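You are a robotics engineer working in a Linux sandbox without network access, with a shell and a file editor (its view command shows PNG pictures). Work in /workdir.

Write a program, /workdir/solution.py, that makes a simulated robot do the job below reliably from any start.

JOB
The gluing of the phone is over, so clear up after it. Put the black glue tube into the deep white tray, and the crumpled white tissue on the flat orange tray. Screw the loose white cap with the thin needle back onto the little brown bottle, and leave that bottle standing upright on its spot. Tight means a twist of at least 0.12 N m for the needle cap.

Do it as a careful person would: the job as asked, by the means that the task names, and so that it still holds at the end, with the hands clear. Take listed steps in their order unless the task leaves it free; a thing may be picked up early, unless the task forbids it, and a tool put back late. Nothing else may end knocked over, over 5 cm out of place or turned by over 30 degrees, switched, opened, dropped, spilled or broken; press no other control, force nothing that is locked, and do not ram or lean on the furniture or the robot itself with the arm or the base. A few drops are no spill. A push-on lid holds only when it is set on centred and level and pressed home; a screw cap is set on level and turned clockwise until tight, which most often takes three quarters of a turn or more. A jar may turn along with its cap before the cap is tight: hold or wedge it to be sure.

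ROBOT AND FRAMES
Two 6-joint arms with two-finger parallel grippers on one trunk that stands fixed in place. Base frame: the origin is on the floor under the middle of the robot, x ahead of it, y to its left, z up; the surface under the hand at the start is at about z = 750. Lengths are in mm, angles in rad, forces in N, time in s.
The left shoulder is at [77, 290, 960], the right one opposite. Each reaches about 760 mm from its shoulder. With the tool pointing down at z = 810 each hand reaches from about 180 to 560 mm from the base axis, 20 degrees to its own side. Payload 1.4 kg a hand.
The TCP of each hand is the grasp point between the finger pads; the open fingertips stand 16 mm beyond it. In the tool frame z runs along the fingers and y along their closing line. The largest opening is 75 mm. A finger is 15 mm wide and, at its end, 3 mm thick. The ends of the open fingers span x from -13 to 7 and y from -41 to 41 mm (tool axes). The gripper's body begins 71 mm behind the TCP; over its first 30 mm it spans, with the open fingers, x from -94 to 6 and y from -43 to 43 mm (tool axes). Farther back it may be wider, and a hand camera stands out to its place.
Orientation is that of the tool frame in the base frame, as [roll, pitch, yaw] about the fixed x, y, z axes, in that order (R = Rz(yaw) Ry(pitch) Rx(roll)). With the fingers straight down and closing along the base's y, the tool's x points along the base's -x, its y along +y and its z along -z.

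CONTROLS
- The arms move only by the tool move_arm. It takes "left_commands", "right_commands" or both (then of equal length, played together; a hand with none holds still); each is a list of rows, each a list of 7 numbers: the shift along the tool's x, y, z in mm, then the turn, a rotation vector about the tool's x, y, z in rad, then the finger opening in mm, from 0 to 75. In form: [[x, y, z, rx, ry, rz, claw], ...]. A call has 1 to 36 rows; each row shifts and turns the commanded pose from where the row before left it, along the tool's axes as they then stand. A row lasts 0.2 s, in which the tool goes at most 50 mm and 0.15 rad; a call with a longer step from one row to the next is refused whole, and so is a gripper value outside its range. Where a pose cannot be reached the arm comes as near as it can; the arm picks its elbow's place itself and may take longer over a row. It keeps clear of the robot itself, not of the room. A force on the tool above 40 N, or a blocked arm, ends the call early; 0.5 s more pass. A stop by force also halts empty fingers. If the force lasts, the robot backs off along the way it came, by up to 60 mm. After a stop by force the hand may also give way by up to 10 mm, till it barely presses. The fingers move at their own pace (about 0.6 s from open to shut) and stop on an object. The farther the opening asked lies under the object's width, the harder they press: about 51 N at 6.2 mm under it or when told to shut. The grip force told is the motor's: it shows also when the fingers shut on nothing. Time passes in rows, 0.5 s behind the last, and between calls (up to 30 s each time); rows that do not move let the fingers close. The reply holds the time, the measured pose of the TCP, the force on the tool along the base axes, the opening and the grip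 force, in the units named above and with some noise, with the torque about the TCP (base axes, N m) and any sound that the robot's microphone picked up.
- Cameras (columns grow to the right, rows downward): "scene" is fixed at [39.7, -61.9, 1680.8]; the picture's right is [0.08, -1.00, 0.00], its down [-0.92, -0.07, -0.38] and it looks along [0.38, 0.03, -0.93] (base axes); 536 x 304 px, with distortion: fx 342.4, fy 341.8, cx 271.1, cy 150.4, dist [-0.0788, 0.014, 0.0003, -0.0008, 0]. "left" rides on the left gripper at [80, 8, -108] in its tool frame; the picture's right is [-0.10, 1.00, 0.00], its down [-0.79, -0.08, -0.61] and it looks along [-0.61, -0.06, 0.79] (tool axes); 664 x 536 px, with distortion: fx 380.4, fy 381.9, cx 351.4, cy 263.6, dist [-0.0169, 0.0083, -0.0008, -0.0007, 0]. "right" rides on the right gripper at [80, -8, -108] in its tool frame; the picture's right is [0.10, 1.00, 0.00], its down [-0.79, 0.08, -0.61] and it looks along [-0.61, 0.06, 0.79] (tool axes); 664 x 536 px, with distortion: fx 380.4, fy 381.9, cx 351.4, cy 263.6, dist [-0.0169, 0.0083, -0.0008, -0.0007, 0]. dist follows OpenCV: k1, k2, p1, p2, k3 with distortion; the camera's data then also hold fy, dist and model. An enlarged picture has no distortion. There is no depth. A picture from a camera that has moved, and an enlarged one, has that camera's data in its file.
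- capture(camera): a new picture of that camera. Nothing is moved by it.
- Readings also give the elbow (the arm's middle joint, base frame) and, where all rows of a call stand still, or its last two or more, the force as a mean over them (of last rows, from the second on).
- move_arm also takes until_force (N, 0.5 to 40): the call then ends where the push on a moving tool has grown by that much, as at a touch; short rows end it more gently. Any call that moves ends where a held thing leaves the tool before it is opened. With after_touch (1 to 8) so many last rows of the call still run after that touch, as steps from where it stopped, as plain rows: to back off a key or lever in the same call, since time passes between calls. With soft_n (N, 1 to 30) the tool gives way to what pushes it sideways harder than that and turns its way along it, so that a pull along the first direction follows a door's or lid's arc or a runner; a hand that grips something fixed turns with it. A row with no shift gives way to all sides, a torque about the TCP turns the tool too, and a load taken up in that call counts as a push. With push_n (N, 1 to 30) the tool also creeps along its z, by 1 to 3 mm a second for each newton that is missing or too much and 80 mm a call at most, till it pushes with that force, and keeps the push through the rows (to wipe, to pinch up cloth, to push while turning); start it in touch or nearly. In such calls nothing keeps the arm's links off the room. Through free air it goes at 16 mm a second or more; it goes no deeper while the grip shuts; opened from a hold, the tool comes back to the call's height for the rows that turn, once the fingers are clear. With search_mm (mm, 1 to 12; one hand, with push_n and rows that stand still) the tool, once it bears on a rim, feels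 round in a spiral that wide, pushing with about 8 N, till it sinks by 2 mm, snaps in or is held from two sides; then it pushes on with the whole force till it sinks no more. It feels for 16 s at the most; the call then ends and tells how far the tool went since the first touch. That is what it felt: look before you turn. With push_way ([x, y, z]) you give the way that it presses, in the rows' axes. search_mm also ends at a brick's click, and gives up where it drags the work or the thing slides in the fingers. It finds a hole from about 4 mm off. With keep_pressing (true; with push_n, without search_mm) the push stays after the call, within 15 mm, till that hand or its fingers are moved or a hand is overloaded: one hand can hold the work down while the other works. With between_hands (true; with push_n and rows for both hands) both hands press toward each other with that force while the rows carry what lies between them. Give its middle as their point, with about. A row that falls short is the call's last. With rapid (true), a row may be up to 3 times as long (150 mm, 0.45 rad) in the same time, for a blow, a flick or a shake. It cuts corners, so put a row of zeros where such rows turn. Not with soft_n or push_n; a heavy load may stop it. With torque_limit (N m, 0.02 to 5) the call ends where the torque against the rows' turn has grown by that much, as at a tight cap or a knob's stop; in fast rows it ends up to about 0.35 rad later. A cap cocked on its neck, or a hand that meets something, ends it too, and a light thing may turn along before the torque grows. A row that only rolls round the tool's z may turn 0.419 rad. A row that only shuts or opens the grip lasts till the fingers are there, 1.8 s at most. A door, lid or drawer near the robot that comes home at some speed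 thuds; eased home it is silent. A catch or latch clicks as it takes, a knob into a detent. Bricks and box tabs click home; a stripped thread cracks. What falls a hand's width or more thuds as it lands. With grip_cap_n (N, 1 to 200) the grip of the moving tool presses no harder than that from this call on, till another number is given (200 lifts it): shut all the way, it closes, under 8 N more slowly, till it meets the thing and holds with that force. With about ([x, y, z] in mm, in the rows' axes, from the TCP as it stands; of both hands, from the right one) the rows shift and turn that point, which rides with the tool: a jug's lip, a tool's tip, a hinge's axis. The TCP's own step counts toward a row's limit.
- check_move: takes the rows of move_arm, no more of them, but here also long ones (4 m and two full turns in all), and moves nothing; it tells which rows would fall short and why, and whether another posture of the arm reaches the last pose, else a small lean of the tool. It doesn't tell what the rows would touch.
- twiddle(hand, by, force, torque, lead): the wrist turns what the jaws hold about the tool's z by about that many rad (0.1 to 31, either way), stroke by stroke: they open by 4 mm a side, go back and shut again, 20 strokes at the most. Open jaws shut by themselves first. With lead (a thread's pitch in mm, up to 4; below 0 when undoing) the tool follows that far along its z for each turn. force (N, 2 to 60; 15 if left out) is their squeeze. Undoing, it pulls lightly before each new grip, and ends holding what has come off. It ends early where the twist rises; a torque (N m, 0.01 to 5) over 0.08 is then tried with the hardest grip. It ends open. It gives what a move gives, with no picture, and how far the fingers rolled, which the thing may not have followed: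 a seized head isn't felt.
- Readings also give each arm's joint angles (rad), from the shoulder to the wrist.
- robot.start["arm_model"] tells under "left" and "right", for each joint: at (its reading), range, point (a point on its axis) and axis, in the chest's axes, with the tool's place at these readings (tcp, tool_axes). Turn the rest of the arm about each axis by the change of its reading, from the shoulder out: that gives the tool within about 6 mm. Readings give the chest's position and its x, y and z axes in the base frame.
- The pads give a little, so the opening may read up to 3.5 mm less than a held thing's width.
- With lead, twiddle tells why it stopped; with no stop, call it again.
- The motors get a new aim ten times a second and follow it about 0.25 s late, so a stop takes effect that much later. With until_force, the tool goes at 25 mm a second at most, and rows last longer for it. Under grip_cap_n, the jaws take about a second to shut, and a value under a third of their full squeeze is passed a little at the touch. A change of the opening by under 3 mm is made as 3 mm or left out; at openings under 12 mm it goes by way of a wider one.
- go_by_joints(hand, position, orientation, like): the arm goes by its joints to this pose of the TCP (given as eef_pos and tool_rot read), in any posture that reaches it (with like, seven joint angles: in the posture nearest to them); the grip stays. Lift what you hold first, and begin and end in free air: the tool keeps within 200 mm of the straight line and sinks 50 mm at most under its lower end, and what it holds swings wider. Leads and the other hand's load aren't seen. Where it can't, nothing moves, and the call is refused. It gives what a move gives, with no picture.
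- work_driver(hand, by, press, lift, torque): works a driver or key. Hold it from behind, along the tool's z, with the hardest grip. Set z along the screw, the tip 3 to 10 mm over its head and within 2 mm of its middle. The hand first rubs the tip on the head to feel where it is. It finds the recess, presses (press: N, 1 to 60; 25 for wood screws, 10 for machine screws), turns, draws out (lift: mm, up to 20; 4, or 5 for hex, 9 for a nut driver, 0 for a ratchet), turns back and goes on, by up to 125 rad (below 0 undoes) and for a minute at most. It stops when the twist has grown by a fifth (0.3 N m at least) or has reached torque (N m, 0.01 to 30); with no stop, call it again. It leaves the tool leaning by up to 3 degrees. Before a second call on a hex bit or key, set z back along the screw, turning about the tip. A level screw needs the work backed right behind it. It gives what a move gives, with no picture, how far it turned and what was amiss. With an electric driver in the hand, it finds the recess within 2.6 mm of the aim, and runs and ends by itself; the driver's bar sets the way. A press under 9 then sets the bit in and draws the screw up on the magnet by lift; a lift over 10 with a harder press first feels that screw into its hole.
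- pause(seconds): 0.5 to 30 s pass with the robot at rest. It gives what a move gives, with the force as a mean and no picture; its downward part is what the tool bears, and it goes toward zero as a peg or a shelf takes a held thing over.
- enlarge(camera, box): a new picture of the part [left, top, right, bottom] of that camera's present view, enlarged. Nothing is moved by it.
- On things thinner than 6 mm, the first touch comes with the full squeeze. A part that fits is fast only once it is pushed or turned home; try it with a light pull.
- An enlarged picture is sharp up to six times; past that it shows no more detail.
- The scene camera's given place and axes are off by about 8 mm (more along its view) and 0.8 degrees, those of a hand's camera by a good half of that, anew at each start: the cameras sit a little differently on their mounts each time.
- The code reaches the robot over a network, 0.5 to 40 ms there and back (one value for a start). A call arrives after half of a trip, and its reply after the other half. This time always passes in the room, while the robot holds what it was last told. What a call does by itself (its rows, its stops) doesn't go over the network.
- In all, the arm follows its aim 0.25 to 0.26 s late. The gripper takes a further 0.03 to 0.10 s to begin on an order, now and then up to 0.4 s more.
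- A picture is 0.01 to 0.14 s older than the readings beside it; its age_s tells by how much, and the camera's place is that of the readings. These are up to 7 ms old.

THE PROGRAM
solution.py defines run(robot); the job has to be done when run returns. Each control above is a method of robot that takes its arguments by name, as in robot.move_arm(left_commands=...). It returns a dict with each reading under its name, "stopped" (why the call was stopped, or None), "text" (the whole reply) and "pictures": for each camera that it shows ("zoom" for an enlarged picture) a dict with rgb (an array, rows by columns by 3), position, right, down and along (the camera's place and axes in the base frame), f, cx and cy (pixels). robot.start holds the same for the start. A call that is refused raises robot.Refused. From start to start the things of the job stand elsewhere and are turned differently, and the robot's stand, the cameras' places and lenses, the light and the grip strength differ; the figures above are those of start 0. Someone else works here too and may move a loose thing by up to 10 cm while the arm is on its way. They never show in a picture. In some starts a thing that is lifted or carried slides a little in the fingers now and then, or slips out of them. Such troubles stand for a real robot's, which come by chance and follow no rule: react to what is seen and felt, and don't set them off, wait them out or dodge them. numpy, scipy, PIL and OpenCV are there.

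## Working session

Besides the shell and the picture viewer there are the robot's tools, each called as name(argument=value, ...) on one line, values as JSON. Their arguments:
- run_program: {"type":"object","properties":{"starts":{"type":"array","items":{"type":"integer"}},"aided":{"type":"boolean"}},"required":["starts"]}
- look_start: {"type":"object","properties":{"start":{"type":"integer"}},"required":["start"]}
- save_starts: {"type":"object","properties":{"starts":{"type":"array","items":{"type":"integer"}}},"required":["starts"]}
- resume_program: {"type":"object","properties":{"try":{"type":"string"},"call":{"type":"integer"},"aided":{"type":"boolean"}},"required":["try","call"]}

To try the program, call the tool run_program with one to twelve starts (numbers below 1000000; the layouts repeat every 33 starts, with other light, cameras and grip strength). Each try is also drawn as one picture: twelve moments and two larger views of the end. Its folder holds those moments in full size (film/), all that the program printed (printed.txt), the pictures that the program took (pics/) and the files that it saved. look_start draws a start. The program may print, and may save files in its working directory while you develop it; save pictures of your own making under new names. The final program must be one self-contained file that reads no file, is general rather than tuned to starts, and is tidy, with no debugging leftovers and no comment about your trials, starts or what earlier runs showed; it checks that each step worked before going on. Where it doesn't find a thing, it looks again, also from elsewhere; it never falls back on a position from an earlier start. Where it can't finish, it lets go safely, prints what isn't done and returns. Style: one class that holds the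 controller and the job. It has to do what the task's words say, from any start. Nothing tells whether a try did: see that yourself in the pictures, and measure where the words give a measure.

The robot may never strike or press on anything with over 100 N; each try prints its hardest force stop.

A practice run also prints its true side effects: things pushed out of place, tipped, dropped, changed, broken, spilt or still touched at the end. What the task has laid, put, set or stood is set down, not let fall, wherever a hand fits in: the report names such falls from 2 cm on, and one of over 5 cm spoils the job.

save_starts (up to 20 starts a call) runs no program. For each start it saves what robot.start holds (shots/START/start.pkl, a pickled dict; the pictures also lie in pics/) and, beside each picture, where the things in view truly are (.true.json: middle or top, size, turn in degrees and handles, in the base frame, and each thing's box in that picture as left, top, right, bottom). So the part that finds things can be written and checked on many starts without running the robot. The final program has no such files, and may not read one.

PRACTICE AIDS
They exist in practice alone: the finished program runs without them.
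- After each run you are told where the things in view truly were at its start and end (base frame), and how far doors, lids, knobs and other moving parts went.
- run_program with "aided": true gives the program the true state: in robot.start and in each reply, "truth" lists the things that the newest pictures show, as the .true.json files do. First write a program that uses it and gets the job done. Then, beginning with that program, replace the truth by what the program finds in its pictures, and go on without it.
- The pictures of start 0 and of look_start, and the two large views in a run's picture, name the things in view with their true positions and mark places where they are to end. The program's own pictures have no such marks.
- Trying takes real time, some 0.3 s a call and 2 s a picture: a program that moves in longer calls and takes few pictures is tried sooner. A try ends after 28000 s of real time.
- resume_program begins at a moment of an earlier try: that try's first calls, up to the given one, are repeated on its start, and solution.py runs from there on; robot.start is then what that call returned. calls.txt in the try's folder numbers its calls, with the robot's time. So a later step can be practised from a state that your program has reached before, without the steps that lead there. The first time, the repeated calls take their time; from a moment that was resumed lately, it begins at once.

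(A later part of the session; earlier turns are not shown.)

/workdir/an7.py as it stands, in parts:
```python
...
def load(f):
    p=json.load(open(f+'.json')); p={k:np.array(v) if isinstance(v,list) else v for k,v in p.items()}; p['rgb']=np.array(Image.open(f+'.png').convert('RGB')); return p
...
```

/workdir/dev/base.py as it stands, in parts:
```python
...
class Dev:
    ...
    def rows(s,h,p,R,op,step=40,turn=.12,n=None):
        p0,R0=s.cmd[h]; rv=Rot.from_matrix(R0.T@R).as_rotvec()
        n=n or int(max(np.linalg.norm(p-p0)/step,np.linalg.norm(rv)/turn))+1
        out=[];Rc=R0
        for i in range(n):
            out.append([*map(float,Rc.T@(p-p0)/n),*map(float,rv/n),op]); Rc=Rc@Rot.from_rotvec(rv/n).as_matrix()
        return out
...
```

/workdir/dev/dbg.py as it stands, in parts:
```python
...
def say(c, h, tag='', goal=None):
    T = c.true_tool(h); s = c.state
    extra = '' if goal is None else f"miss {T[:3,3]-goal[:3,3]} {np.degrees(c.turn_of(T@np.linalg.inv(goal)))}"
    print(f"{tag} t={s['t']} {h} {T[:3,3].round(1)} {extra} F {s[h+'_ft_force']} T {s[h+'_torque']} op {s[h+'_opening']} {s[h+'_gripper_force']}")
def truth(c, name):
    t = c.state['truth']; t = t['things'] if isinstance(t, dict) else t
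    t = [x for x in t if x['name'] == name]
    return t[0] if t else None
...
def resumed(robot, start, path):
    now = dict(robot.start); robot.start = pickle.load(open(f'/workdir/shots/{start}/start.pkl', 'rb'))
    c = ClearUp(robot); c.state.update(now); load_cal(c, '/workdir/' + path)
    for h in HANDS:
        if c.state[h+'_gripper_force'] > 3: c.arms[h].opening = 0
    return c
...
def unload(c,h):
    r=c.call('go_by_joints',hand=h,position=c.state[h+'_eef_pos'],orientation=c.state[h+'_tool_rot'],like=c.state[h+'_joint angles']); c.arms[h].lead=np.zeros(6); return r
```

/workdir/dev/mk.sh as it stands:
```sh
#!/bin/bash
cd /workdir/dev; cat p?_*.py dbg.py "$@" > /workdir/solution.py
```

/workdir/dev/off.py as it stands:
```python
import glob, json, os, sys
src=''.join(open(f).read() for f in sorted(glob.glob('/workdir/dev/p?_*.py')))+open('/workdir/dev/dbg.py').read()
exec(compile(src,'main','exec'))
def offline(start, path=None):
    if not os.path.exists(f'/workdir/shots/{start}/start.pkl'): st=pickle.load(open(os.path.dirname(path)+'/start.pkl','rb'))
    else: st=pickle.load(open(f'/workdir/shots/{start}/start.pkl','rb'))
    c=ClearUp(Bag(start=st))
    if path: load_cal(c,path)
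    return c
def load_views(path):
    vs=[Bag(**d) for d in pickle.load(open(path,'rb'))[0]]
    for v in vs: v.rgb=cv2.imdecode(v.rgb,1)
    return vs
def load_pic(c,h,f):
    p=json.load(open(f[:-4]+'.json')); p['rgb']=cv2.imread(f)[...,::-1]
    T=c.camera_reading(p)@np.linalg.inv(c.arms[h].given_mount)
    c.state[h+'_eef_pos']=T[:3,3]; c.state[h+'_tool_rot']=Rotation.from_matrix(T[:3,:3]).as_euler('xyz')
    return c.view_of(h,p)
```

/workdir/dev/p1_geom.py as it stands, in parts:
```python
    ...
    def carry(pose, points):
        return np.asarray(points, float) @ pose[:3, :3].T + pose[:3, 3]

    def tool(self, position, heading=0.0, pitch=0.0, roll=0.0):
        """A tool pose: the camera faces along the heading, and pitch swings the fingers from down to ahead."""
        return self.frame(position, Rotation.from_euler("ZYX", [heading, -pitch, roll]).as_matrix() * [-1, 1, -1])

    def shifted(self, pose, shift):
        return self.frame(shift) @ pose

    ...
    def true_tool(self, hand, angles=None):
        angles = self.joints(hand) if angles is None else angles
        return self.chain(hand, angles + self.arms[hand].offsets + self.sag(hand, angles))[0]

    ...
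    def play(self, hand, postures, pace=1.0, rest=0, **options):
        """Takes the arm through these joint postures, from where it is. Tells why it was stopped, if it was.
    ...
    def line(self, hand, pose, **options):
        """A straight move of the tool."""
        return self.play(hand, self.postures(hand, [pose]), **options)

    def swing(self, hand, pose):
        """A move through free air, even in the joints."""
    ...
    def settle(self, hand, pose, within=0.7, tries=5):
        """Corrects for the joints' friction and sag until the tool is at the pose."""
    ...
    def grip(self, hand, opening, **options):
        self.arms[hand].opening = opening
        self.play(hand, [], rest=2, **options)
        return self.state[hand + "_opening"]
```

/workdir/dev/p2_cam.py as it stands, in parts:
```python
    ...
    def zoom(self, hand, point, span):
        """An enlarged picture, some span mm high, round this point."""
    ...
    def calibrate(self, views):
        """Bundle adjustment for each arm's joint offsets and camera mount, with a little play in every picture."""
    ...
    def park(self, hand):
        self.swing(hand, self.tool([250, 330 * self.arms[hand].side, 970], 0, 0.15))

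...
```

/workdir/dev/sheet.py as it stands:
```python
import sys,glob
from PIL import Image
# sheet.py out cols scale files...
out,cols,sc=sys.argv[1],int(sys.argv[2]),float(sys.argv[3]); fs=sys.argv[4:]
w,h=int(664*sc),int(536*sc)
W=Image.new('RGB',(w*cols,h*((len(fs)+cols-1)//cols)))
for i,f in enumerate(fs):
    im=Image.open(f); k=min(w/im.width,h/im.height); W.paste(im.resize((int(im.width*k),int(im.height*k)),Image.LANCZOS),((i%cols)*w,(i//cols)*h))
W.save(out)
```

resume_program(try="018_start0", call=58, aided=true)

```text
start 0: the program ran to its end; ended at 106 s after 30 calls; force stops 0; side effects: none; picture: runs/021_start0/film.png
truly, at the start (base frame, mm): black glue tube middle [321.0, 116.0, 760.0], turned -154.0 degrees; white tray top [521.0, 33.0, 753.0], turned 90.0 degrees; crumpled tissue middle [262.0, 240.0, 758.0]; silicone parts tray middle [238.0, -104.0, 755.0], turned 30.0 degrees; needle bottle middle [347.0, -251.0, 774.0], turned 59.0 degrees; cap of the black glue tube middle [270.0, 146.0, 766.0], turned -154.0 degrees; lid middle [538.0, -173.0, 860.0], turned -90.0 degrees; power supply plug middle [455.0, 225.0, 783.0], turned 90.0 degrees; alcohol pad tin middle [455.0, -255.0, 757.0], turned 90.0 degrees; needle cap middle [345.0, -63.0, 763.0], turned 93.0 degrees; lid middle [340.0, 320.0, 782.0], turned 90.0 degrees; alcohol bottle middle [538.0, -173.0, 806.0], turned -90.0 degrees; lid middle [552.0, -114.0, 831.0], turned -90.0 degrees; cleaning sponge middle [450.0, -350.0, 761.0]; solder paste jar middle [340.0, 320.0, 767.0], turned 90.0 degrees; big plastic cup middle [550.0, -239.0, 785.0], turned 90.0 degrees
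truly, at the end (base frame, mm): black glue tube middle [321.0, 116.0, 760.0], turned -154.0 degrees; white tray top [521.0, 33.0, 753.0], turned 90.0 degrees; crumpled tissue middle [262.0, 240.0, 758.0]; silicone parts tray middle [238.0, -104.0, 755.0], turned 30.0 degrees; needle bottle middle [347.0, -251.0, 774.0], turned 59.0 degrees; white tray middle [521.0, 33.0, 766.0], turned 90.0 degrees; lid middle [552.0, -114.0, 831.0], turned -90.0 degrees; flux bottle middle [552.0, -114.0, 791.0], turned -90.0 degrees; white glue tube middle [647.0, 18.0, 763.0], turned 30.0 degrees; cap of the white glue tube middle [648.0, 78.0, 767.0], turned 30.0 degrees; test lead end middle [549.0, 174.0, 754.0], turned 90.0 degrees; needle cap middle [345.0, -63.0, 763.0], turned 93.0 degrees; rosin pot middle [621.0, -118.0, 758.0], turned 90.0 degrees; lid middle [538.0, -173.0, 860.0], turned -90.0 degrees; alcohol bottle middle [538.0, -173.0, 806.0], turned -90.0 degrees; power supply plug middle [455.0, 225.0, 783.0], turned 90.0 degrees
truly, parts that move: focus knob turns from -150 (shut) to 150 (open) degrees: -0.8 at the start, -0.8 to -0.8 on the way, -0.8 at the end
    [('black glue tube', [321.0, 116.0, 760.0], -154.0, 84), ('crumpled tissue', [262.0, 240.0, 758.0], None, None), ('cap of the black glue tube', [270.0, 146.0, 766.0], -154.0, 84)]
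    [('black glue tube', [321.0, 116.0, 760.0], -154.0, 84), ('crumpled tissue', [262.0, 240.0, 758.0], None, None), ('cap of the black glue tube', [270.0, 146.0, 766.0], -154.0, 84)]
    [('black glue tube', [321.0, 116.0, 760.0], -154.0, 84), ('crumpled tissue', [262.0, 240.0, 758.0], None, None), ('cap of the black glue tube', [270.0, 146.0, 766.0], -154.0, 84)]
    [('black glue tube', [321.0, 116.0, 760.0], -154.0, 84), ('crumpled tissue', [262.0, 240.0, 758.0], None, None), ('cap of the black glue tube', [270.0, 146.0, 766.0], -154.0, 84)]
    [('black glue tube', [321.0, 116.0, 760.0], -154.0, 84), ('crumpled tissue', [262.0, 240.0, 758.0], None, None), ('cap of the black glue tube', [270.0, 146.0, 766.0], -154.0, 84)]
    [('black glue tube', [321.0, 116.0, 760.0], -154.0, 84), ('crumpled tissue', [262.0, 240.0, 758.0], None, None), ('cap of the black glue tube', [270.0, 146.0, 766.0], -154.0, 84)]
the left arm does not reach [510.  33. 843.]
{'name': 'black glue tube', 'centre': [321.0, 116.0, 760.0], 'size': [26.0, 39.0, 139.0], 'yaw': -154.0, 'tilt': 84, 'foot_top_z': [737.0, 783.0]}
{'name': 'white tray', 'top': [521.0, 33.0, 753.0], 'size': [200.0, 112.0], 'yaw': 90.0}
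{'name': 'crumpled tissue', 'centre': [262.0, 240.0, 758.0], 'corners': [[229.0, 237.0, 758.0], [243.0, 208.0, 758.0], [302.0, 246.0, 758.0], [270.0, 279.0, 756.0]], 'top_z': 770.0}
{'name': 'white tray', 'centre': [521.0, 33.0, 766.0], 'size': [215.0, 125.0, 32.0], 'yaw': 90.0, 'tilt': 0, 'foot_top_z': [750.0, 782.0]}
{'name': 'white glue tube', 'centre': [647.0, 18.0, 763.0], 'size': [26.0, 39.0, 139.0], 'yaw': 30.0, 'tilt': 86, 'foot_top_z': [743.0, 783.0]}
{'name': 'cap of the white glue tube', 'centre': [648.0, 78.0, 767.0], 'size': [14.0, 12.0, 27.0], 'yaw': 30.0, 'tilt': 86, 'foot_top_z': [759.0, 776.0]}
```

```bash
cd /workdir/runs/021_start0; ls pics | head -40; python ../../dev/sheet.py /workdir/s.png 3 0.8 tissue0.png tissue1.png tissue2.png tube0.png tube1.png tube2.png $(ls pics/*left.png | tail -2) && echo ok
```

```text
069_scene.json
069_scene.png
072_left.json
072_left.png
073_zoom.json
073_zoom.png
077_left.json
077_left.png
078_zoom.json
078_zoom.png
082_left.json
082_left.png
083_zoom.json
083_zoom.png
086_left.json
086_left.png
087_zoom.json
087_zoom.png
091_left.json
091_left.png
092_zoom.json
092_zoom.png
096_left.json
096_left.png
097_zoom.json
097_zoom.png
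101_left.json
101_left.png
104_left.json
104_left.png
ok
```

View /workdir/s.png

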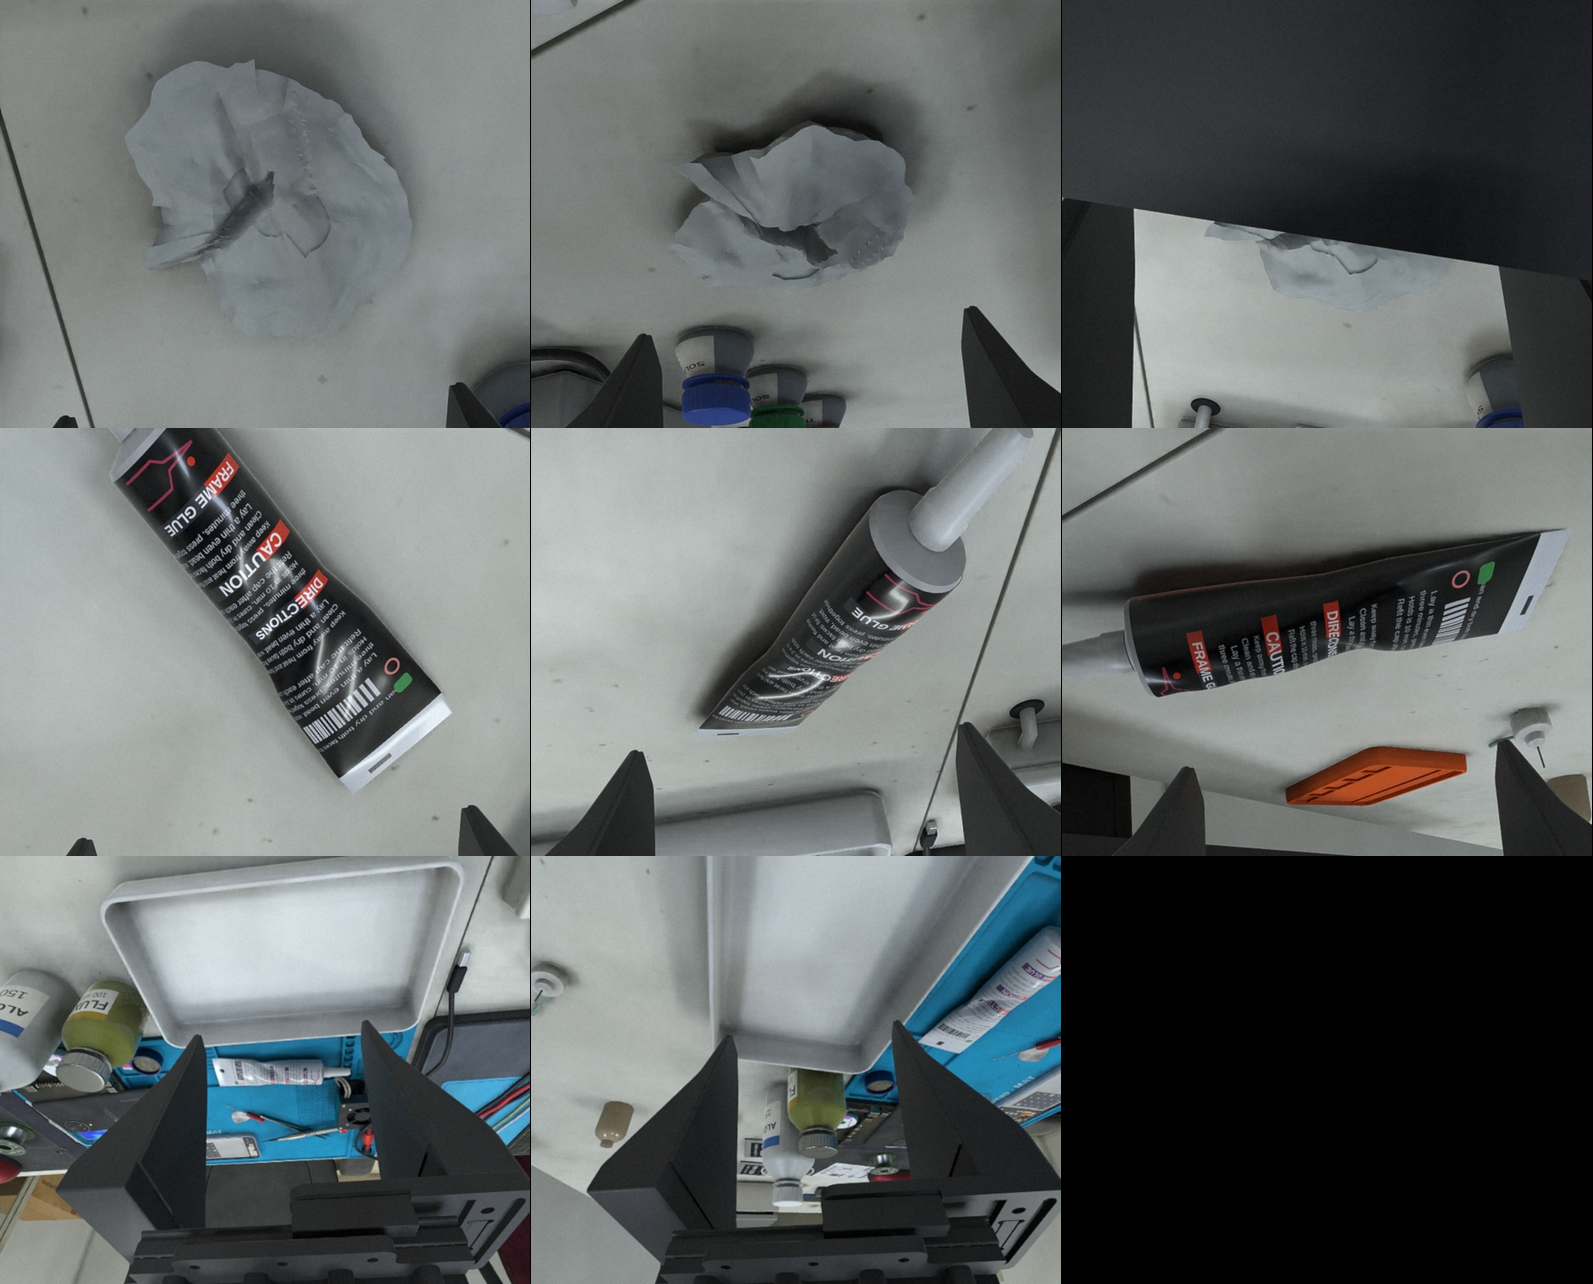

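```bash
cd /workdir; cat > dev/e16.py <<'EOF'
def tt(c,names=('tissue','black glue','parts tray')):
    c.state.update(c.robot.capture(camera='scene'))
    t=c.state['truth']; t = t['things'] if isinstance(t, dict) else t
    for x in t:
        if any(n in x['name'] for n in names) and 'cap' not in x['name']: print('    ',{k:v for k,v in x.items() if k not in('box','size')})
def run(robot):
    c=resumed(robot,0,'cal/0.pkl'); c.bench=743; h='left'; sh=np.array([-6,-2,0])
    def at(p,z,hd,pitch=0): return c.tool([p[0]+sh[0],p[1]+sh[1],c.bench+z],np.radians(hd),np.radians(pitch))
    def pic(n,p,span=150):
        cv2.imwrite(n+'.png',c.zoom(h,np.array([p[0],p[1],p[2]]),span).rgb[...,::-1])
    p=[262,240]
    c.swing(h,at(p,100,39)); c.line(h,at(p,40,39),pace=.5); c.settle(h,at(p,40,39),1.5); pic('a0',[*p,755])
    print(c.line(h,at(p,18,39),pace=.2)); c.settle(h,at(p,18,39),1); say(c,h,'down'); pic('a1',[*p,755]); tt(c,('tissue',))
    for o in (55,40,25,10,0):
        c.grip(h,o,grip_cap_n=15); say(c,h,f'grip{o}')
    pic('a2',[*p,755]); tt(c,('tissue',))
    c.line(h,at(p,80,39),pace=.4); say(c,h,'up'); pic('a3',c.carry(c.true_tool(h),[0,0,10])); tt(c,('tissue',))
    q=[238,-104]
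    c.swing(h,at([250,60],90,30)); tt(c)
    q=truth(c,'silicone parts tray')['centre']
    c.swing(h,at(q,80,30)); say(c,h,'over');  tt(c); q=truth(c,'silicone parts tray')['centre']; pic('a4',c.carry(c.true_tool(h),[0,0,30]),200)
    c.line(h,at(q,50,30),pace=.4); c.line(h,at(q,31,30),pace=.2); c.settle(h,at(q,31,30),1.5); say(c,h,'put'); tt(c)
    c.grip(h,70); say(c,h,'open'); pic('a5',c.carry(c.true_tool(h),[0,0,10])); c.line(h,at(q,100,30),pace=.4); pic('a6',[*q[:2],755]); tt(c)
    p=np.array([321,116]); hd=-30.5; d=np.array([np.cos(np.radians(hd)),np.sin(np.radians(hd))]); p=p-5*d
    c.arms[h].opening=55
    c.swing(h,at(p,100,hd)); c.line(h,at(p,45,hd),pace=.5); c.settle(h,at(p,45,hd),1.5); pic('b0',[*p,755],180)
    print(c.line(h,at(p,19,hd),pace=.2)); c.settle(h,at(p,19,hd),1); say(c,h,'down'); pic('b1',[*p,755],180)
    c.grip(h,0,grip_cap_n=20); say(c,h,'grip'); tt(c,('black glue',))
    c.line(h,at(p,80,hd),pace=.4); say(c,h,'up'); pic('b2',c.carry(c.true_tool(h),[0,0,10]),180); tt(c,('black glue',))
    q=[515,45]
    c.swing(h,at(q,80,-80,5)); say(c,h,'over'); tt(c,('black glue',))
    print(c.line(h,at(q,25,-80,5),pace=.2)); c.settle(h,at(q,25,-80,5),1.5); say(c,h,'put'); tt(c,('black glue',)); pic('b3',c.carry(c.true_tool(h),[0,0,10]),220)
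    c.grip(h,45); c.line(h,at(q,100,-80,5),pace=.4); tt(c,('black glue',)); pic('b4',[*q,755],250)
EOF
dev/mk.sh e16.py
```

```text
(no output)
```

resume_program(try="018_start0", call=58, aided=true)

```text
start 0: the program crashed; ended at 137 s after 53 calls; force stops 0; side effects: glue black is still touched; picture: runs/022_start0/film.png
truly, at the start (base frame, mm): black glue tube middle [321.0, 116.0, 760.0], turned -154.0 degrees; white tray top [521.0, 33.0, 753.0], turned 90.0 degrees; crumpled tissue middle [262.0, 240.0, 758.0]; silicone parts tray middle [238.0, -104.0, 755.0], turned 30.0 degrees; needle bottle middle [347.0, -251.0, 774.0], turned 59.0 degrees; cap of the black glue tube middle [270.0, 146.0, 766.0], turned -154.0 degrees; lid middle [538.0, -173.0, 860.0], turned -90.0 degrees; power supply plug middle [455.0, 225.0, 783.0], turned 90.0 degrees; alcohol pad tin middle [455.0, -255.0, 757.0], turned 90.0 degrees; needle cap middle [345.0, -63.0, 763.0], turned 93.0 degrees; lid middle [340.0, 320.0, 782.0], turned 90.0 degrees; alcohol bottle middle [538.0, -173.0, 806.0], turned -90.0 degrees; lid middle [552.0, -114.0, 831.0], turned -90.0 degrees; cleaning sponge middle [450.0, -350.0, 761.0]; solder paste jar middle [340.0, 320.0, 767.0], turned 90.0 degrees; big plastic cup middle [550.0, -239.0, 785.0], turned 90.0 degrees
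truly, at the end (base frame, mm): black glue tube middle [321.0, 115.0, 820.0], turned -149.0 degrees; white tray top [521.0, 33.0, 753.0], turned 90.0 degrees; crumpled tissue middle [264.0, 238.0, 758.0]; silicone parts tray middle [238.0, -104.0, 755.0], turned 30.0 degrees; needle bottle middle [347.0, -251.0, 774.0], turned 59.0 degrees; cap of the black glue tube middle [271.0, 148.0, 825.0], turned -149.0 degrees; power supply plug middle [455.0, 225.0, 783.0], turned 90.0 degrees; needle cap middle [345.0, -63.0, 763.0], turned 93.0 degrees; lid middle [340.0, 320.0, 782.0], turned 90.0 degrees; solder paste jar middle [340.0, 320.0, 767.0], turned 90.0 degrees; white tray middle [521.0, 33.0, 766.0], turned 90.0 degrees; power supply mains cord middle [481.0, 270.0, 763.0]; test lead end middle [549.0, 174.0, 754.0], turned 90.0 degrees; lid middle [340.0, 380.0, 782.0], turned 90.0 degrees; solder mask jar middle [340.0, 380.0, 767.0], turned 90.0 degrees; cleaning sponge middle [450.0, -350.0, 761.0]
], [272.0, 277.0, 756.0]], 'top_z': 770.0}
     {'name': 'silicone parts tray', 'centre': [238.0, -104.0, 755.0], 'yaw': 30.0, 'tilt': 0, 'foot_top_z': [750.0, 761.0]}
put t=121.5 left [ 233.2 -107.3  775.6]  F [1.7, -3.1, -2.4] T [0.0, -0.02, 0.03] op 0.0 0.0
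     {'name': 'black glue tube', 'centre': [321.0, 116.0, 760.0], 'yaw': -154.0, 'tilt': 84, 'foot_top_z': [737.0, 783.0]}
     {'name': 'crumpled tissue', 'centre': [264.0, 238.0, 758.0], 'corners': [[231.0, 235.0, 758.0], [246.0, 206.0, 758.0], [304.0, 245.0, 758.0], [272.0, 277.0, 756.0]], 'top_z': 770.0}
     {'name': 'silicone parts tray', 'centre': [238.0, -104.0, 755.0], 'yaw': 30.0, 'tilt': 0, 'foot_top_z': [750.0, 761.0]}
open t=122.8 left [ 233.  -107.6  775.6]  F [1.8, -2.6, -0.4] T [0.01, -0.03, 0.02] op 69.6 0.0
     {'name': 'black glue tube', 'centre': [321.0, 116.0, 760.0], 'yaw': -154.0, 'tilt': 84, 'foot_top_z': [737.0, 783.0]}
     {'name': 'crumpled tissue', 'centre': [264.0, 238.0, 758.0], 'corners': [[231.0, 235.0, 758.0], [246.0, 206.0, 758.0], [304.0, 245.0, 758.0], [272.0, 277.0, 756.0]], 'top_z': 770.0}
     {'name': 'silicone parts tray', 'centre': [238.0, -104.0, 755.0], 'yaw': 30.0, 'tilt': 0, 'foot_top_z': [750.0, 761.0]}
None
down t=133.7 left [310.5 116.2 762.7]  F [0.7, -1.5, 2.6] T [0.01, 0.08, -0.02] op 54.8 0.1
grip t=135.9 left [310.1 116.1 762.6]  F [-2.2, 0.6, 2.4] T [0.0, 0.01, 0.02] op 31.7 17.0
     {'name': 'black glue tube', 'centre': [320.0, 114.0, 760.0], 'yaw': -147.0, 'tilt': 85, 'foot_top_z': [738.0, 783.0]}
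up t=137.3 left [312.3 117.  822.1]  F [3.9, -4.0, -3.0] T [-0.01, 0.03, -0.05] op 31.7 17.0
     {'name': 'black glue tube', 'centre': [321.0, 115.0, 820.0], 'yaw': -149.0, 'tilt': 85, 'foot_top_z': [797.0, 842.0]}
Traceback (most recent call last):
  File "solution.py", line 712, in run
    c.swing(h,at(q,80,-80,5)); say(c,h,'over'); tt(c,('black glue',))
    ~~~~~~~^^^^^^^^^^^^^^^^^^
  File "solution.py", line 188, in swing
    start, end = self.joints(hand), self.postures(hand, [pose])[0]
                                    ~~~~~~~~~~~~~^^^^^^^^^^^^^^
  File "solution.py", line 178, in postures
    raise Setback(f"the {hand} arm does not reach {pose[:3, 3].round()}")
<run_path>.Setback: the left arm does not reach [509.  43. 823.]
```

```bash
cd /workdir/runs/022_start0; head -14 printed.txt | cut -c1-220; python ../../dev/sheet.py /workdir/s.png 4 0.6 a0.png a1.png a2.png a3.png a4.png b0.png b1.png b2.png && echo ok
```

```text
None
down t=81.3 left [256.1 238.5 763.3]  F [0.5, -0.1, 24.5] T [0.71, 0.69, -0.08] op 74.9 0.2
     {'name': 'crumpled tissue', 'centre': [262.0, 240.0, 758.0], 'corners': [[229.0, 237.0, 758.0], [243.0, 208.0, 758.0], [302.0, 246.0, 758.0], [270.0, 279.0, 756.0]], 'top_z': 770.0}
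grip55 t=87.0 left [254.  240.1 763.2]  F [1.0, 1.5, 25.4] T [0.15, 0.31, -0.09] op 66.7 9.3
grip40 t=92.8 left [253.9 240.1 763.2]  F [0.0, 2.4, 23.7] T [0.11, 0.24, 0.04] op 65.7 10.2
grip25 t=98.5 left [253.9 240.1 763.2]  F [-0.3, 2.1, 24.1] T [0.16, 0.31, 0.01] op 65.7 10.0
grip10 t=104.2 left [253.8 240.1 763.2]  F [0.4, 2.6, 23.7] T [0.22, 0.35, -0.04] op 65.3 8.9
grip0 t=109.9 left [253.8 240.2 763.2]  F [0.0, 2.9, 25.9] T [0.16, 0.34, -0.03] op 64.4 9.5
     {'name': 'crumpled tissue', 'centre': [262.0, 240.0, 758.0], 'corners': [[229.0, 237.0, 758.0], [243.0, 208.0, 758.0], [302.0, 246.0, 758.0], [270.0, 279.0, 756.0]], 'top_z': 770.0}
up t=111.3 left [257.7 236.  809.3]  F [-0.1, 1.3, -3.2] T [-0.06, -0.07, -0.06] op 50.5 0.1
     {'name': 'crumpled tissue', 'centre': [264.0, 238.0, 758.0], 'corners': [[231.0, 235.0, 758.0], [246.0, 206.0, 758.0], [304.0, 245.0, 758.0], [272.0, 277.0, 756.0]], 'top_z': 770.0}
     {'name': 'black glue tube', 'centre': [321.0, 116.0, 760.0], 'yaw': -154.0, 'tilt': 84, 'foot_top_z': [737.0, 783.0]}
     {'name': 'crumpled tissue', 'centre': [264.0, 238.0, 758.0], 'corners': [[231.0, 235.0, 758.0], [246.0, 206.0, 758.0], [304.0, 245.0, 758.0], [272.0, 277.0, 756.0]], 'top_z': 770.0}
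     {'name': 'silicone parts tray', 'centre': [238.0, -104.0, 755.0], 'yaw': 30.0, 'tilt': 0, 'foot_top_z': [750.0, 761.0]}
ok
```

View /workdir/s.png

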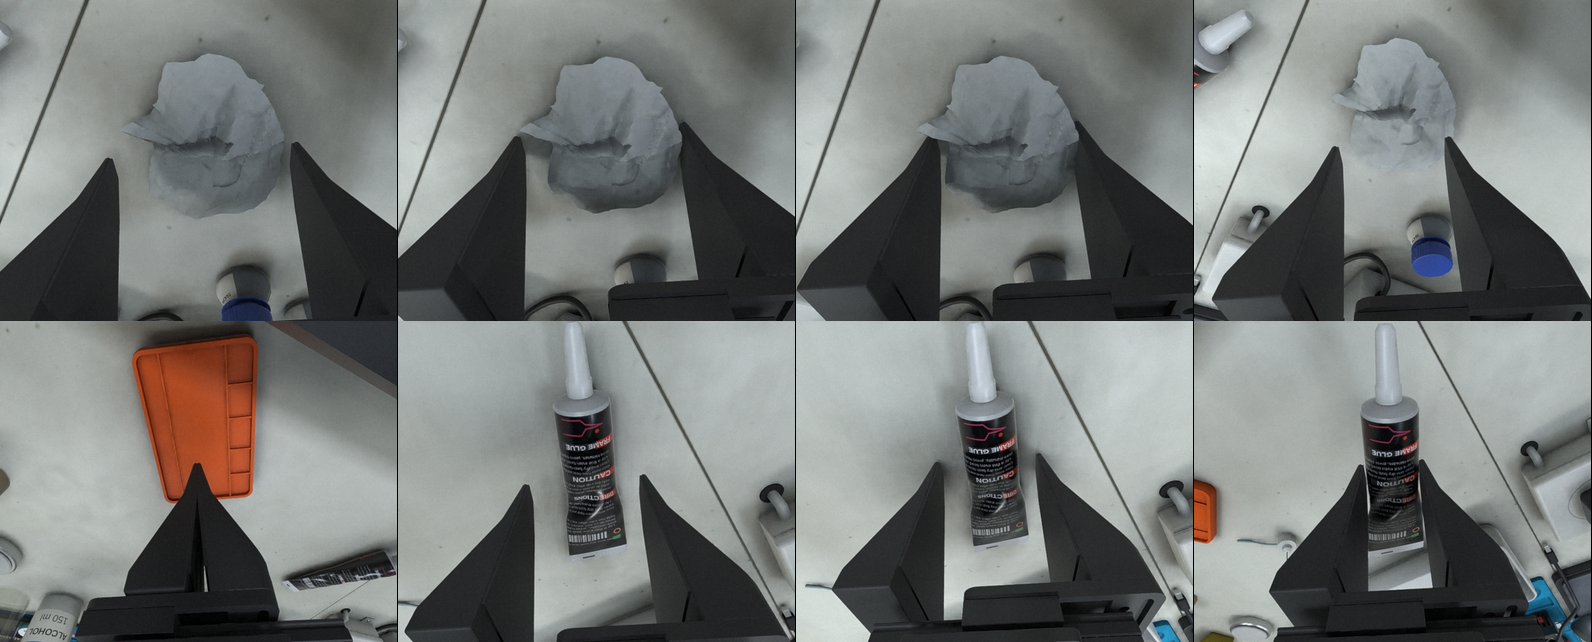

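```bash
cd /workdir; cat > an11.py <<'EOF'
exec(open('dev/off.py').read())
out={}
for s in (0,1,2,3,14,22):
    c=offline(s); vs=load_views(f'cal/{s}.pkl')
    for v in vs: v.tool=c.true_tool(v.hand,v.angles); v.pose=v.tool@c.arms[v.hand].mount
    t=time.time(); c.calibrate(vs); d=c.dbg
    n=np.bincount(d.spot); e=np.sqrt(np.bincount(d.spot,(d.err**2).sum(1))/n)
    out[s]=(d.points,n,e); print(s,len(n),time.time()-t, c.state['chest position'], c.state['chest axes'])
pickle.dump(out,open('ba.pkl','wb'))
EOF
python an11.py
cat > an12.py <<'EOF'
import pickle,numpy as np,cv2
o=pickle.load(open('ba.pkl','rb')); rows=[]
for s,(p,n,e) in o.items():
    k=(e<.7)&(n>=3)&(p[:,0]>100)&(p[:,0]<850)&(abs(p[:,1])<550)
    p=p[k]; n=n[k]
    a=np.full((260,500,3),255,np.uint8); b=a.copy(); t=np.full((260,360,3),255,np.uint8)
    for im in (a,b):
        for z in (730,740,750,760,770): cv2.line(im,(0,int(250-(z-725)*4)),(500,int(250-(z-725)*4)),(200,200,200) if z!=750 else (0,0,255))
    for q,m in zip(p,n):
        col=(0,0,0) if m>4 else (255,150,0)
        cv2.circle(a,(int((q[0]-100)/1.5),int(250-(q[2]-725)*4)),1,col,-1); cv2.circle(b,(int((q[1]+550)/2.2),int(250-(q[2]-725)*4)),1,col,-1)
        cv2.circle(t,(int((550-q[1])/3.1),int((850-q[0])/3)),1,(0,0,255) if q[2]<750 else (0,160,0),-1)
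    cv2.putText(a,str(s),(5,20),0,.7,(0,0,0))
    rows.append(np.hstack([a,b,t]))
cv2.imwrite('s.png',np.vstack(rows))
EOF
python an12.py
```

```text
0 200 3.5210349559783936 [0.2, 0.1, 959.9] [[1.0, 0.0, 0.0], [0.0, 1.0, 0.0], [0.0, 0.0, 1.0]]
1 171 3.3080172538757324 [-0.0, 0.1, 960.0] [[1.0, 0.0004, 0.0], [-0.0004, 1.0, 0.0], [0.0, 0.0, 1.0]]
2 215 3.286878824234009 [-0.0, 0.0, 959.9] [[1.0, 0.0, 0.0], [0.0, 1.0, 0.0], [0.0, 0.0, 1.0]]
3 209 3.1321871280670166 [0.0, -0.1, 960.0] [[1.0, -0.0002, 0.0], [0.0002, 1.0, 0.0], [0.0, 0.0, 1.0]]
14 305 3.4725332260131836 [-0.1, -0.0, 960.1] [[1.0, 0.0, 0.0], [0.0, 1.0, 0.0], [0.0, 0.0, 1.0]]
22 179 3.135701894760132 [-0.0, -0.0, 959.9] [[1.0, -0.0002, 0.0], [0.0002, 1.0, 0.0], [0.0, 0.0, 1.0]]
```

View /workdir/s.png

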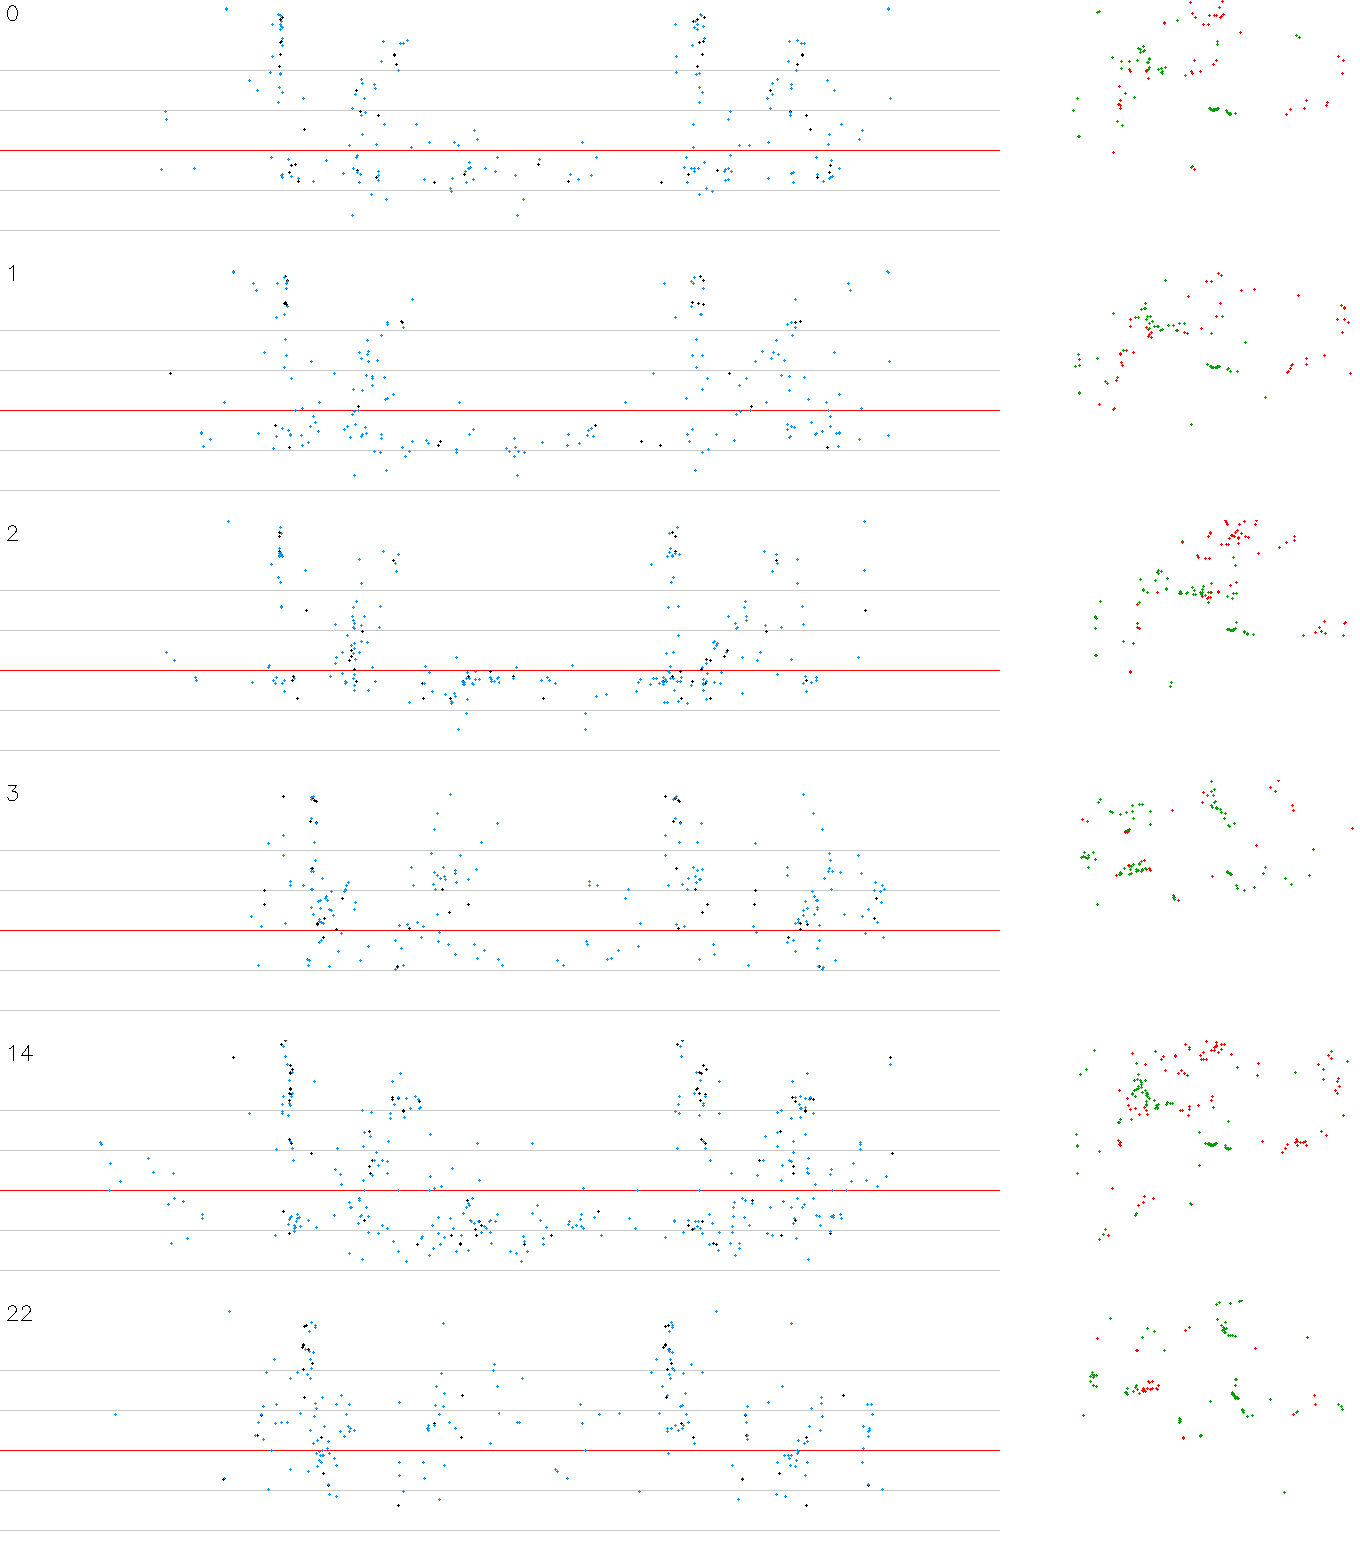

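```bash
cd /workdir; cat >> dev/dbg.py <<'EOF'
def tt(c,names=('tissue','black glue','parts tray')):
    c.state.update(c.robot.capture(camera='scene'))
    t=c.state['truth']; t = t['things'] if isinstance(t, dict) else t
    for x in t:
        if any(n in x['name'] for n in names) and 'cap of' not in x['name']: print('    ',*[v for k,v in x.items() if k not in('box','size')])
EOF
cat > dev/e17.py <<'EOF'
def run(robot):
    c=resumed(robot,0,'cal/0.pkl'); c.bench=745; sh=np.array([-6,-2,0])
    def at(p,z,hd,pitch=0): return c.tool([p[0]+sh[0],p[1]+sh[1],c.bench+z],np.radians(hd),np.radians(pitch))
    def pic(n,p,span=150):
        cv2.imwrite(n+'.png',c.zoom(h,np.array([p[0],p[1],p[2]]),span).rgb[...,::-1])
    for h,ps in (('right',[(250,-300,0),(400,-160,0),(400,40,60),(250,30,60)]),('left',[(400,-130,-50),(400,40,-30),(250,30,-50),(380,200,0),(250,340,0)])):
        c.arms[h].opening=20
        for *p,hd in ps:
            try:
                c.swing(h,at(p,110,hd)); c.line(h,at(p,26,hd),pace=.5,rest=1); z0=c.true_tool(h)[2,3]
                c.play(h,[],rest=8,push_n=3); print(h,p,round(z0-16,1),'touch',round(c.true_tool(h)[2,3]-16,1),c.state[h+'_ft_force'])
                c.line(h,at(p,110,hd))
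            except Setback as e: print(e)
        c.park(h)
    p=[262,240]; c.arms[h].opening=75
    c.swing(h,at(p,100,39)); c.line(h,at(p,28,39),pace=.5); c.settle(h,at(p,28,39),1.5); 
    c.play(h,[],rest=8,push_n=3); say(c,h,'down'); pic('a1',[*p,755]); tt(c,('tissue',))
    T=c.true_tool(h); unload(c,h); say(c,h,'unl'); c.line(h,c.shifted(T,[0,0,2]),pace=.2,rest=1); say(c,h,'raised')
    for o in (55,40,25,0):
        c.grip(h,o,grip_cap_n=20); say(c,h,f'grip{o}')
    pic('a2',[*p,755]); tt(c,('tissue',))
    c.line(h,at(p,80,39),pace=.4); say(c,h,'up'); pic('a3',c.carry(c.true_tool(h),[0,0,10])); tt(c,('tissue',))
    c.swing(h,at([250,60],90,30)); tt(c,('tissue','parts'))
    q=truth(c,'silicone parts tray')['centre']
    c.swing(h,at(q,80,30)); say(c,h,'over');  tt(c,('tissue','parts')); q=truth(c,'silicone parts tray')['centre']; pic('a4',c.carry(c.true_tool(h),[0,0,30]),200)
    c.line(h,at(q,50,30),pace=.4); c.line(h,at(q,31,30),pace=.2); c.settle(h,at(q,31,30),1.5); say(c,h,'put'); tt(c,('tissue',))
    c.grip(h,75); say(c,h,'open'); pic('a5',c.carry(c.true_tool(h),[0,0,10])); c.line(h,at(q,100,30),pace=.4); pic('a6',[*q[:2],755]); tt(c,('tissue','parts'))
EOF
dev/mk.sh e17.py
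```

```text
(no output)
```

resume_program(try="018_start0", call=58, aided=true)

```text
start 0: the program ran to its end; ended at 158 s after 67 calls; force stops 0; side effects: none; picture: runs/023_start0/film.png
truly, at the start (base frame, mm): black glue tube middle [321.0, 116.0, 760.0], turned -154.0 degrees; white tray top [521.0, 33.0, 753.0], turned 90.0 degrees; crumpled tissue middle [262.0, 240.0, 758.0]; silicone parts tray middle [238.0, -104.0, 755.0], turned 30.0 degrees; needle bottle middle [347.0, -251.0, 774.0], turned 59.0 degrees; cap of the black glue tube middle [270.0, 146.0, 766.0], turned -154.0 degrees; lid middle [538.0, -173.0, 860.0], turned -90.0 degrees; power supply plug middle [455.0, 225.0, 783.0], turned 90.0 degrees; alcohol pad tin middle [455.0, -255.0, 757.0], turned 90.0 degrees; needle cap middle [345.0, -63.0, 763.0], turned 93.0 degrees; lid middle [340.0, 320.0, 782.0], turned 90.0 degrees; alcohol bottle middle [538.0, -173.0, 806.0], turned -90.0 degrees; lid middle [552.0, -114.0, 831.0], turned -90.0 degrees; cleaning sponge middle [450.0, -350.0, 761.0]; solder paste jar middle [340.0, 320.0, 767.0], turned 90.0 degrees; big plastic cup middle [550.0, -239.0, 785.0], turned 90.0 degrees
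truly, at the end (base frame, mm): black glue tube middle [321.0, 116.0, 760.0], turned -154.0 degrees; white tray top [521.0, 33.0, 753.0], turned 90.0 degrees; crumpled tissue middle [248.0, -144.0, 769.0]; silicone parts tray middle [246.0, -116.0, 775.0], turned 28.0 degrees; needle bottle middle [347.0, -251.0, 774.0], turned 59.0 degrees; needle cap middle [345.0, -63.0, 763.0], turned 93.0 degrees; alcohol pad tin middle [455.0, -255.0, 757.0], turned 90.0 degrees; cap of the black glue tube middle [270.0, 146.0, 766.0], turned -154.0 degrees; lid middle [538.0, -173.0, 860.0], turned -90.0 degrees; cleaning sponge middle [450.0, -350.0, 761.0]; alcohol bottle middle [538.0, -173.0, 806.0], turned -90.0 degrees; lid middle [552.0, -114.0, 831.0], turned -90.0 degrees; flux bottle middle [552.0, -114.0, 791.0], turned -90.0 degrees; white tray middle [521.0, 33.0, 766.0], turned 90.0 degrees; big plastic cup middle [550.0, -239.0, 785.0], turned 90.0 degrees; toothbrush middle [445.0, -490.0, 758.0], turned 94.0 degrees
, 5.4]
the left arm does not reach [ 394. -132.  855.]
left [400, 40] 752.8 touch 744.4 [1.0, -1.3, 5.5]
left [250, 30] 753.2 touch 747.2 [0.0, 1.3, 6.2]
left [380, 200] 755.1 touch 747.8 [-0.4, 0.1, 5.4]
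left [250, 340] 751.6 touch 748.2 [-1.4, -0.8, 5.2]
down t=133.5 left [260.6 237.1 766. ]  F [0.0, -0.8, 2.4] T [-0.05, 0.02, 0.0] op 74.9 0.1
     crumpled tissue [262.0, 240.0, 758.0] [[229.0, 237.0, 758.0], [243.0, 208.0, 758.0], [302.0, 246.0, 758.0], [270.0, 279.0, 756.0]] 770.0
unl t=134.3 left [260.6 237.  766.2]  F [0.8, 0.0, 0.4] T [0.01, 0.02, 0.04] op 74.9 0.1
raised t=135.3 left [259.4 237.2 767.4]  F [-0.2, -1.2, -2.1] T [0.0, -0.03, 0.02] op 74.9 0.0
grip55 t=137.7 left [260.7 237.1 768.9]  F [0.2, 0.6, -1.2] T [-0.01, -0.03, -0.04] op 52.8 0.3
grip40 t=139.4 left [260.9 237.2 769. ]  F [0.1, -0.4, -2.1] T [0.01, -0.01, -0.02] op 38.9 2.5
grip25 t=141.2 left [261.5 237.  769.1]  F [0.1, 0.0, 0.0] T [0.04, 0.01, -0.01] op 25.1 4.5
grip0 t=142.9 left [261.6 237.  769. ]  F [-0.1, -0.7, 0.5] T [0.03, 0.05, 0.0] op 12.9 15.5
     crumpled tissue [269.0, 234.0, 760.0] [[235.0, 220.0, 767.0], [250.0, 200.0, 766.0], [305.0, 240.0, 759.0], [289.0, 268.0, 757.0]] 776.0
up t=144.3 left [255.2 238.7 825.2]  F [0.3, -0.3, -4.9] T [-0.08, -0.08, -0.07] op 0.3 42.8
     crumpled tissue [260.0, 225.0, 799.0] [[225.0, 215.0, 808.0], [255.0, 195.0, 788.0], [296.0, 224.0, 780.0], [281.0, 258.0, 805.0]] 820.0
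     crumpled tissue [245.0, 47.0, 807.0] [[209.0, 42.0, 817.0], [235.0, 17.0, 796.0], [280.0, 40.0, 789.0], [270.0, 76.0, 813.0]] 828.0
     silicone parts tray [238.0, -104.0, 755.0] 30.0 0 [750.0, 761.0]
over t=148.0 left [ 234.  -105.9  827.6]  F [-1.1, 2.9, 1.2] T [-0.08, 0.03, -0.09] op 0.3 42.0
     crumpled tissue [234.0, -115.0, 797.0] [[199.0, -123.0, 805.0], [201.0, -135.0, 798.0], [267.0, -113.0, 779.0], [261.0, -90.0, 805.0]] 823.0
     silicone parts tray [238.0, -104.0, 755.0] 30.0 0 [750.0, 761.0]
put t=154.9 left [ 233.1 -109.5  777.3]  F [-2.1, 2.4, 9.7] T [0.13, 0.16, -0.07] op 0.3 41.9
     crumpled tissue [235.0, -123.0, 765.0] [[201.0, -118.0, 771.0], [204.0, -145.0, 766.0], [272.0, -124.0, 767.0], [256.0, -91.0, 767.0]] 777.0
open t=156.3 left [226.1 -96.5 777. ]  F [-2.2, 5.2, 11.6] T [-0.14, -0.14, 0.03] op 74.2 0.1
     crumpled tissue [248.0, -144.0, 769.0] [[213.0, -152.0, 780.0], [240.0, -174.0, 753.0], [285.0, -127.0, 766.0], [275.0, -116.0, 775.0]] 791.0
     silicone parts tray [246.0, -116.0, 775.0] 28.0 32 [750.0, 799.0]
```

```bash
cd /workdir/runs/023_start0; head -5 printed.txt | cut -c1-220; python ../../dev/sheet.py /workdir/s.png 3 0.7 a1.png a2.png a3.png a4.png a5.png a6.png && echo ok
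```

```text
right [250, -300] 755.7 touch 747.4 [-1.2, -0.7, 6.1]
right [400, -160] 751.8 touch 744.5 [-1.1, 1.4, 4.8]
the right arm does not reach [394.  38. 855.]
right [250, 30] 754.9 touch 747.4 [-1.9, -0.9, 5.4]
the left arm does not reach [ 394. -132.  855.]
ok
```

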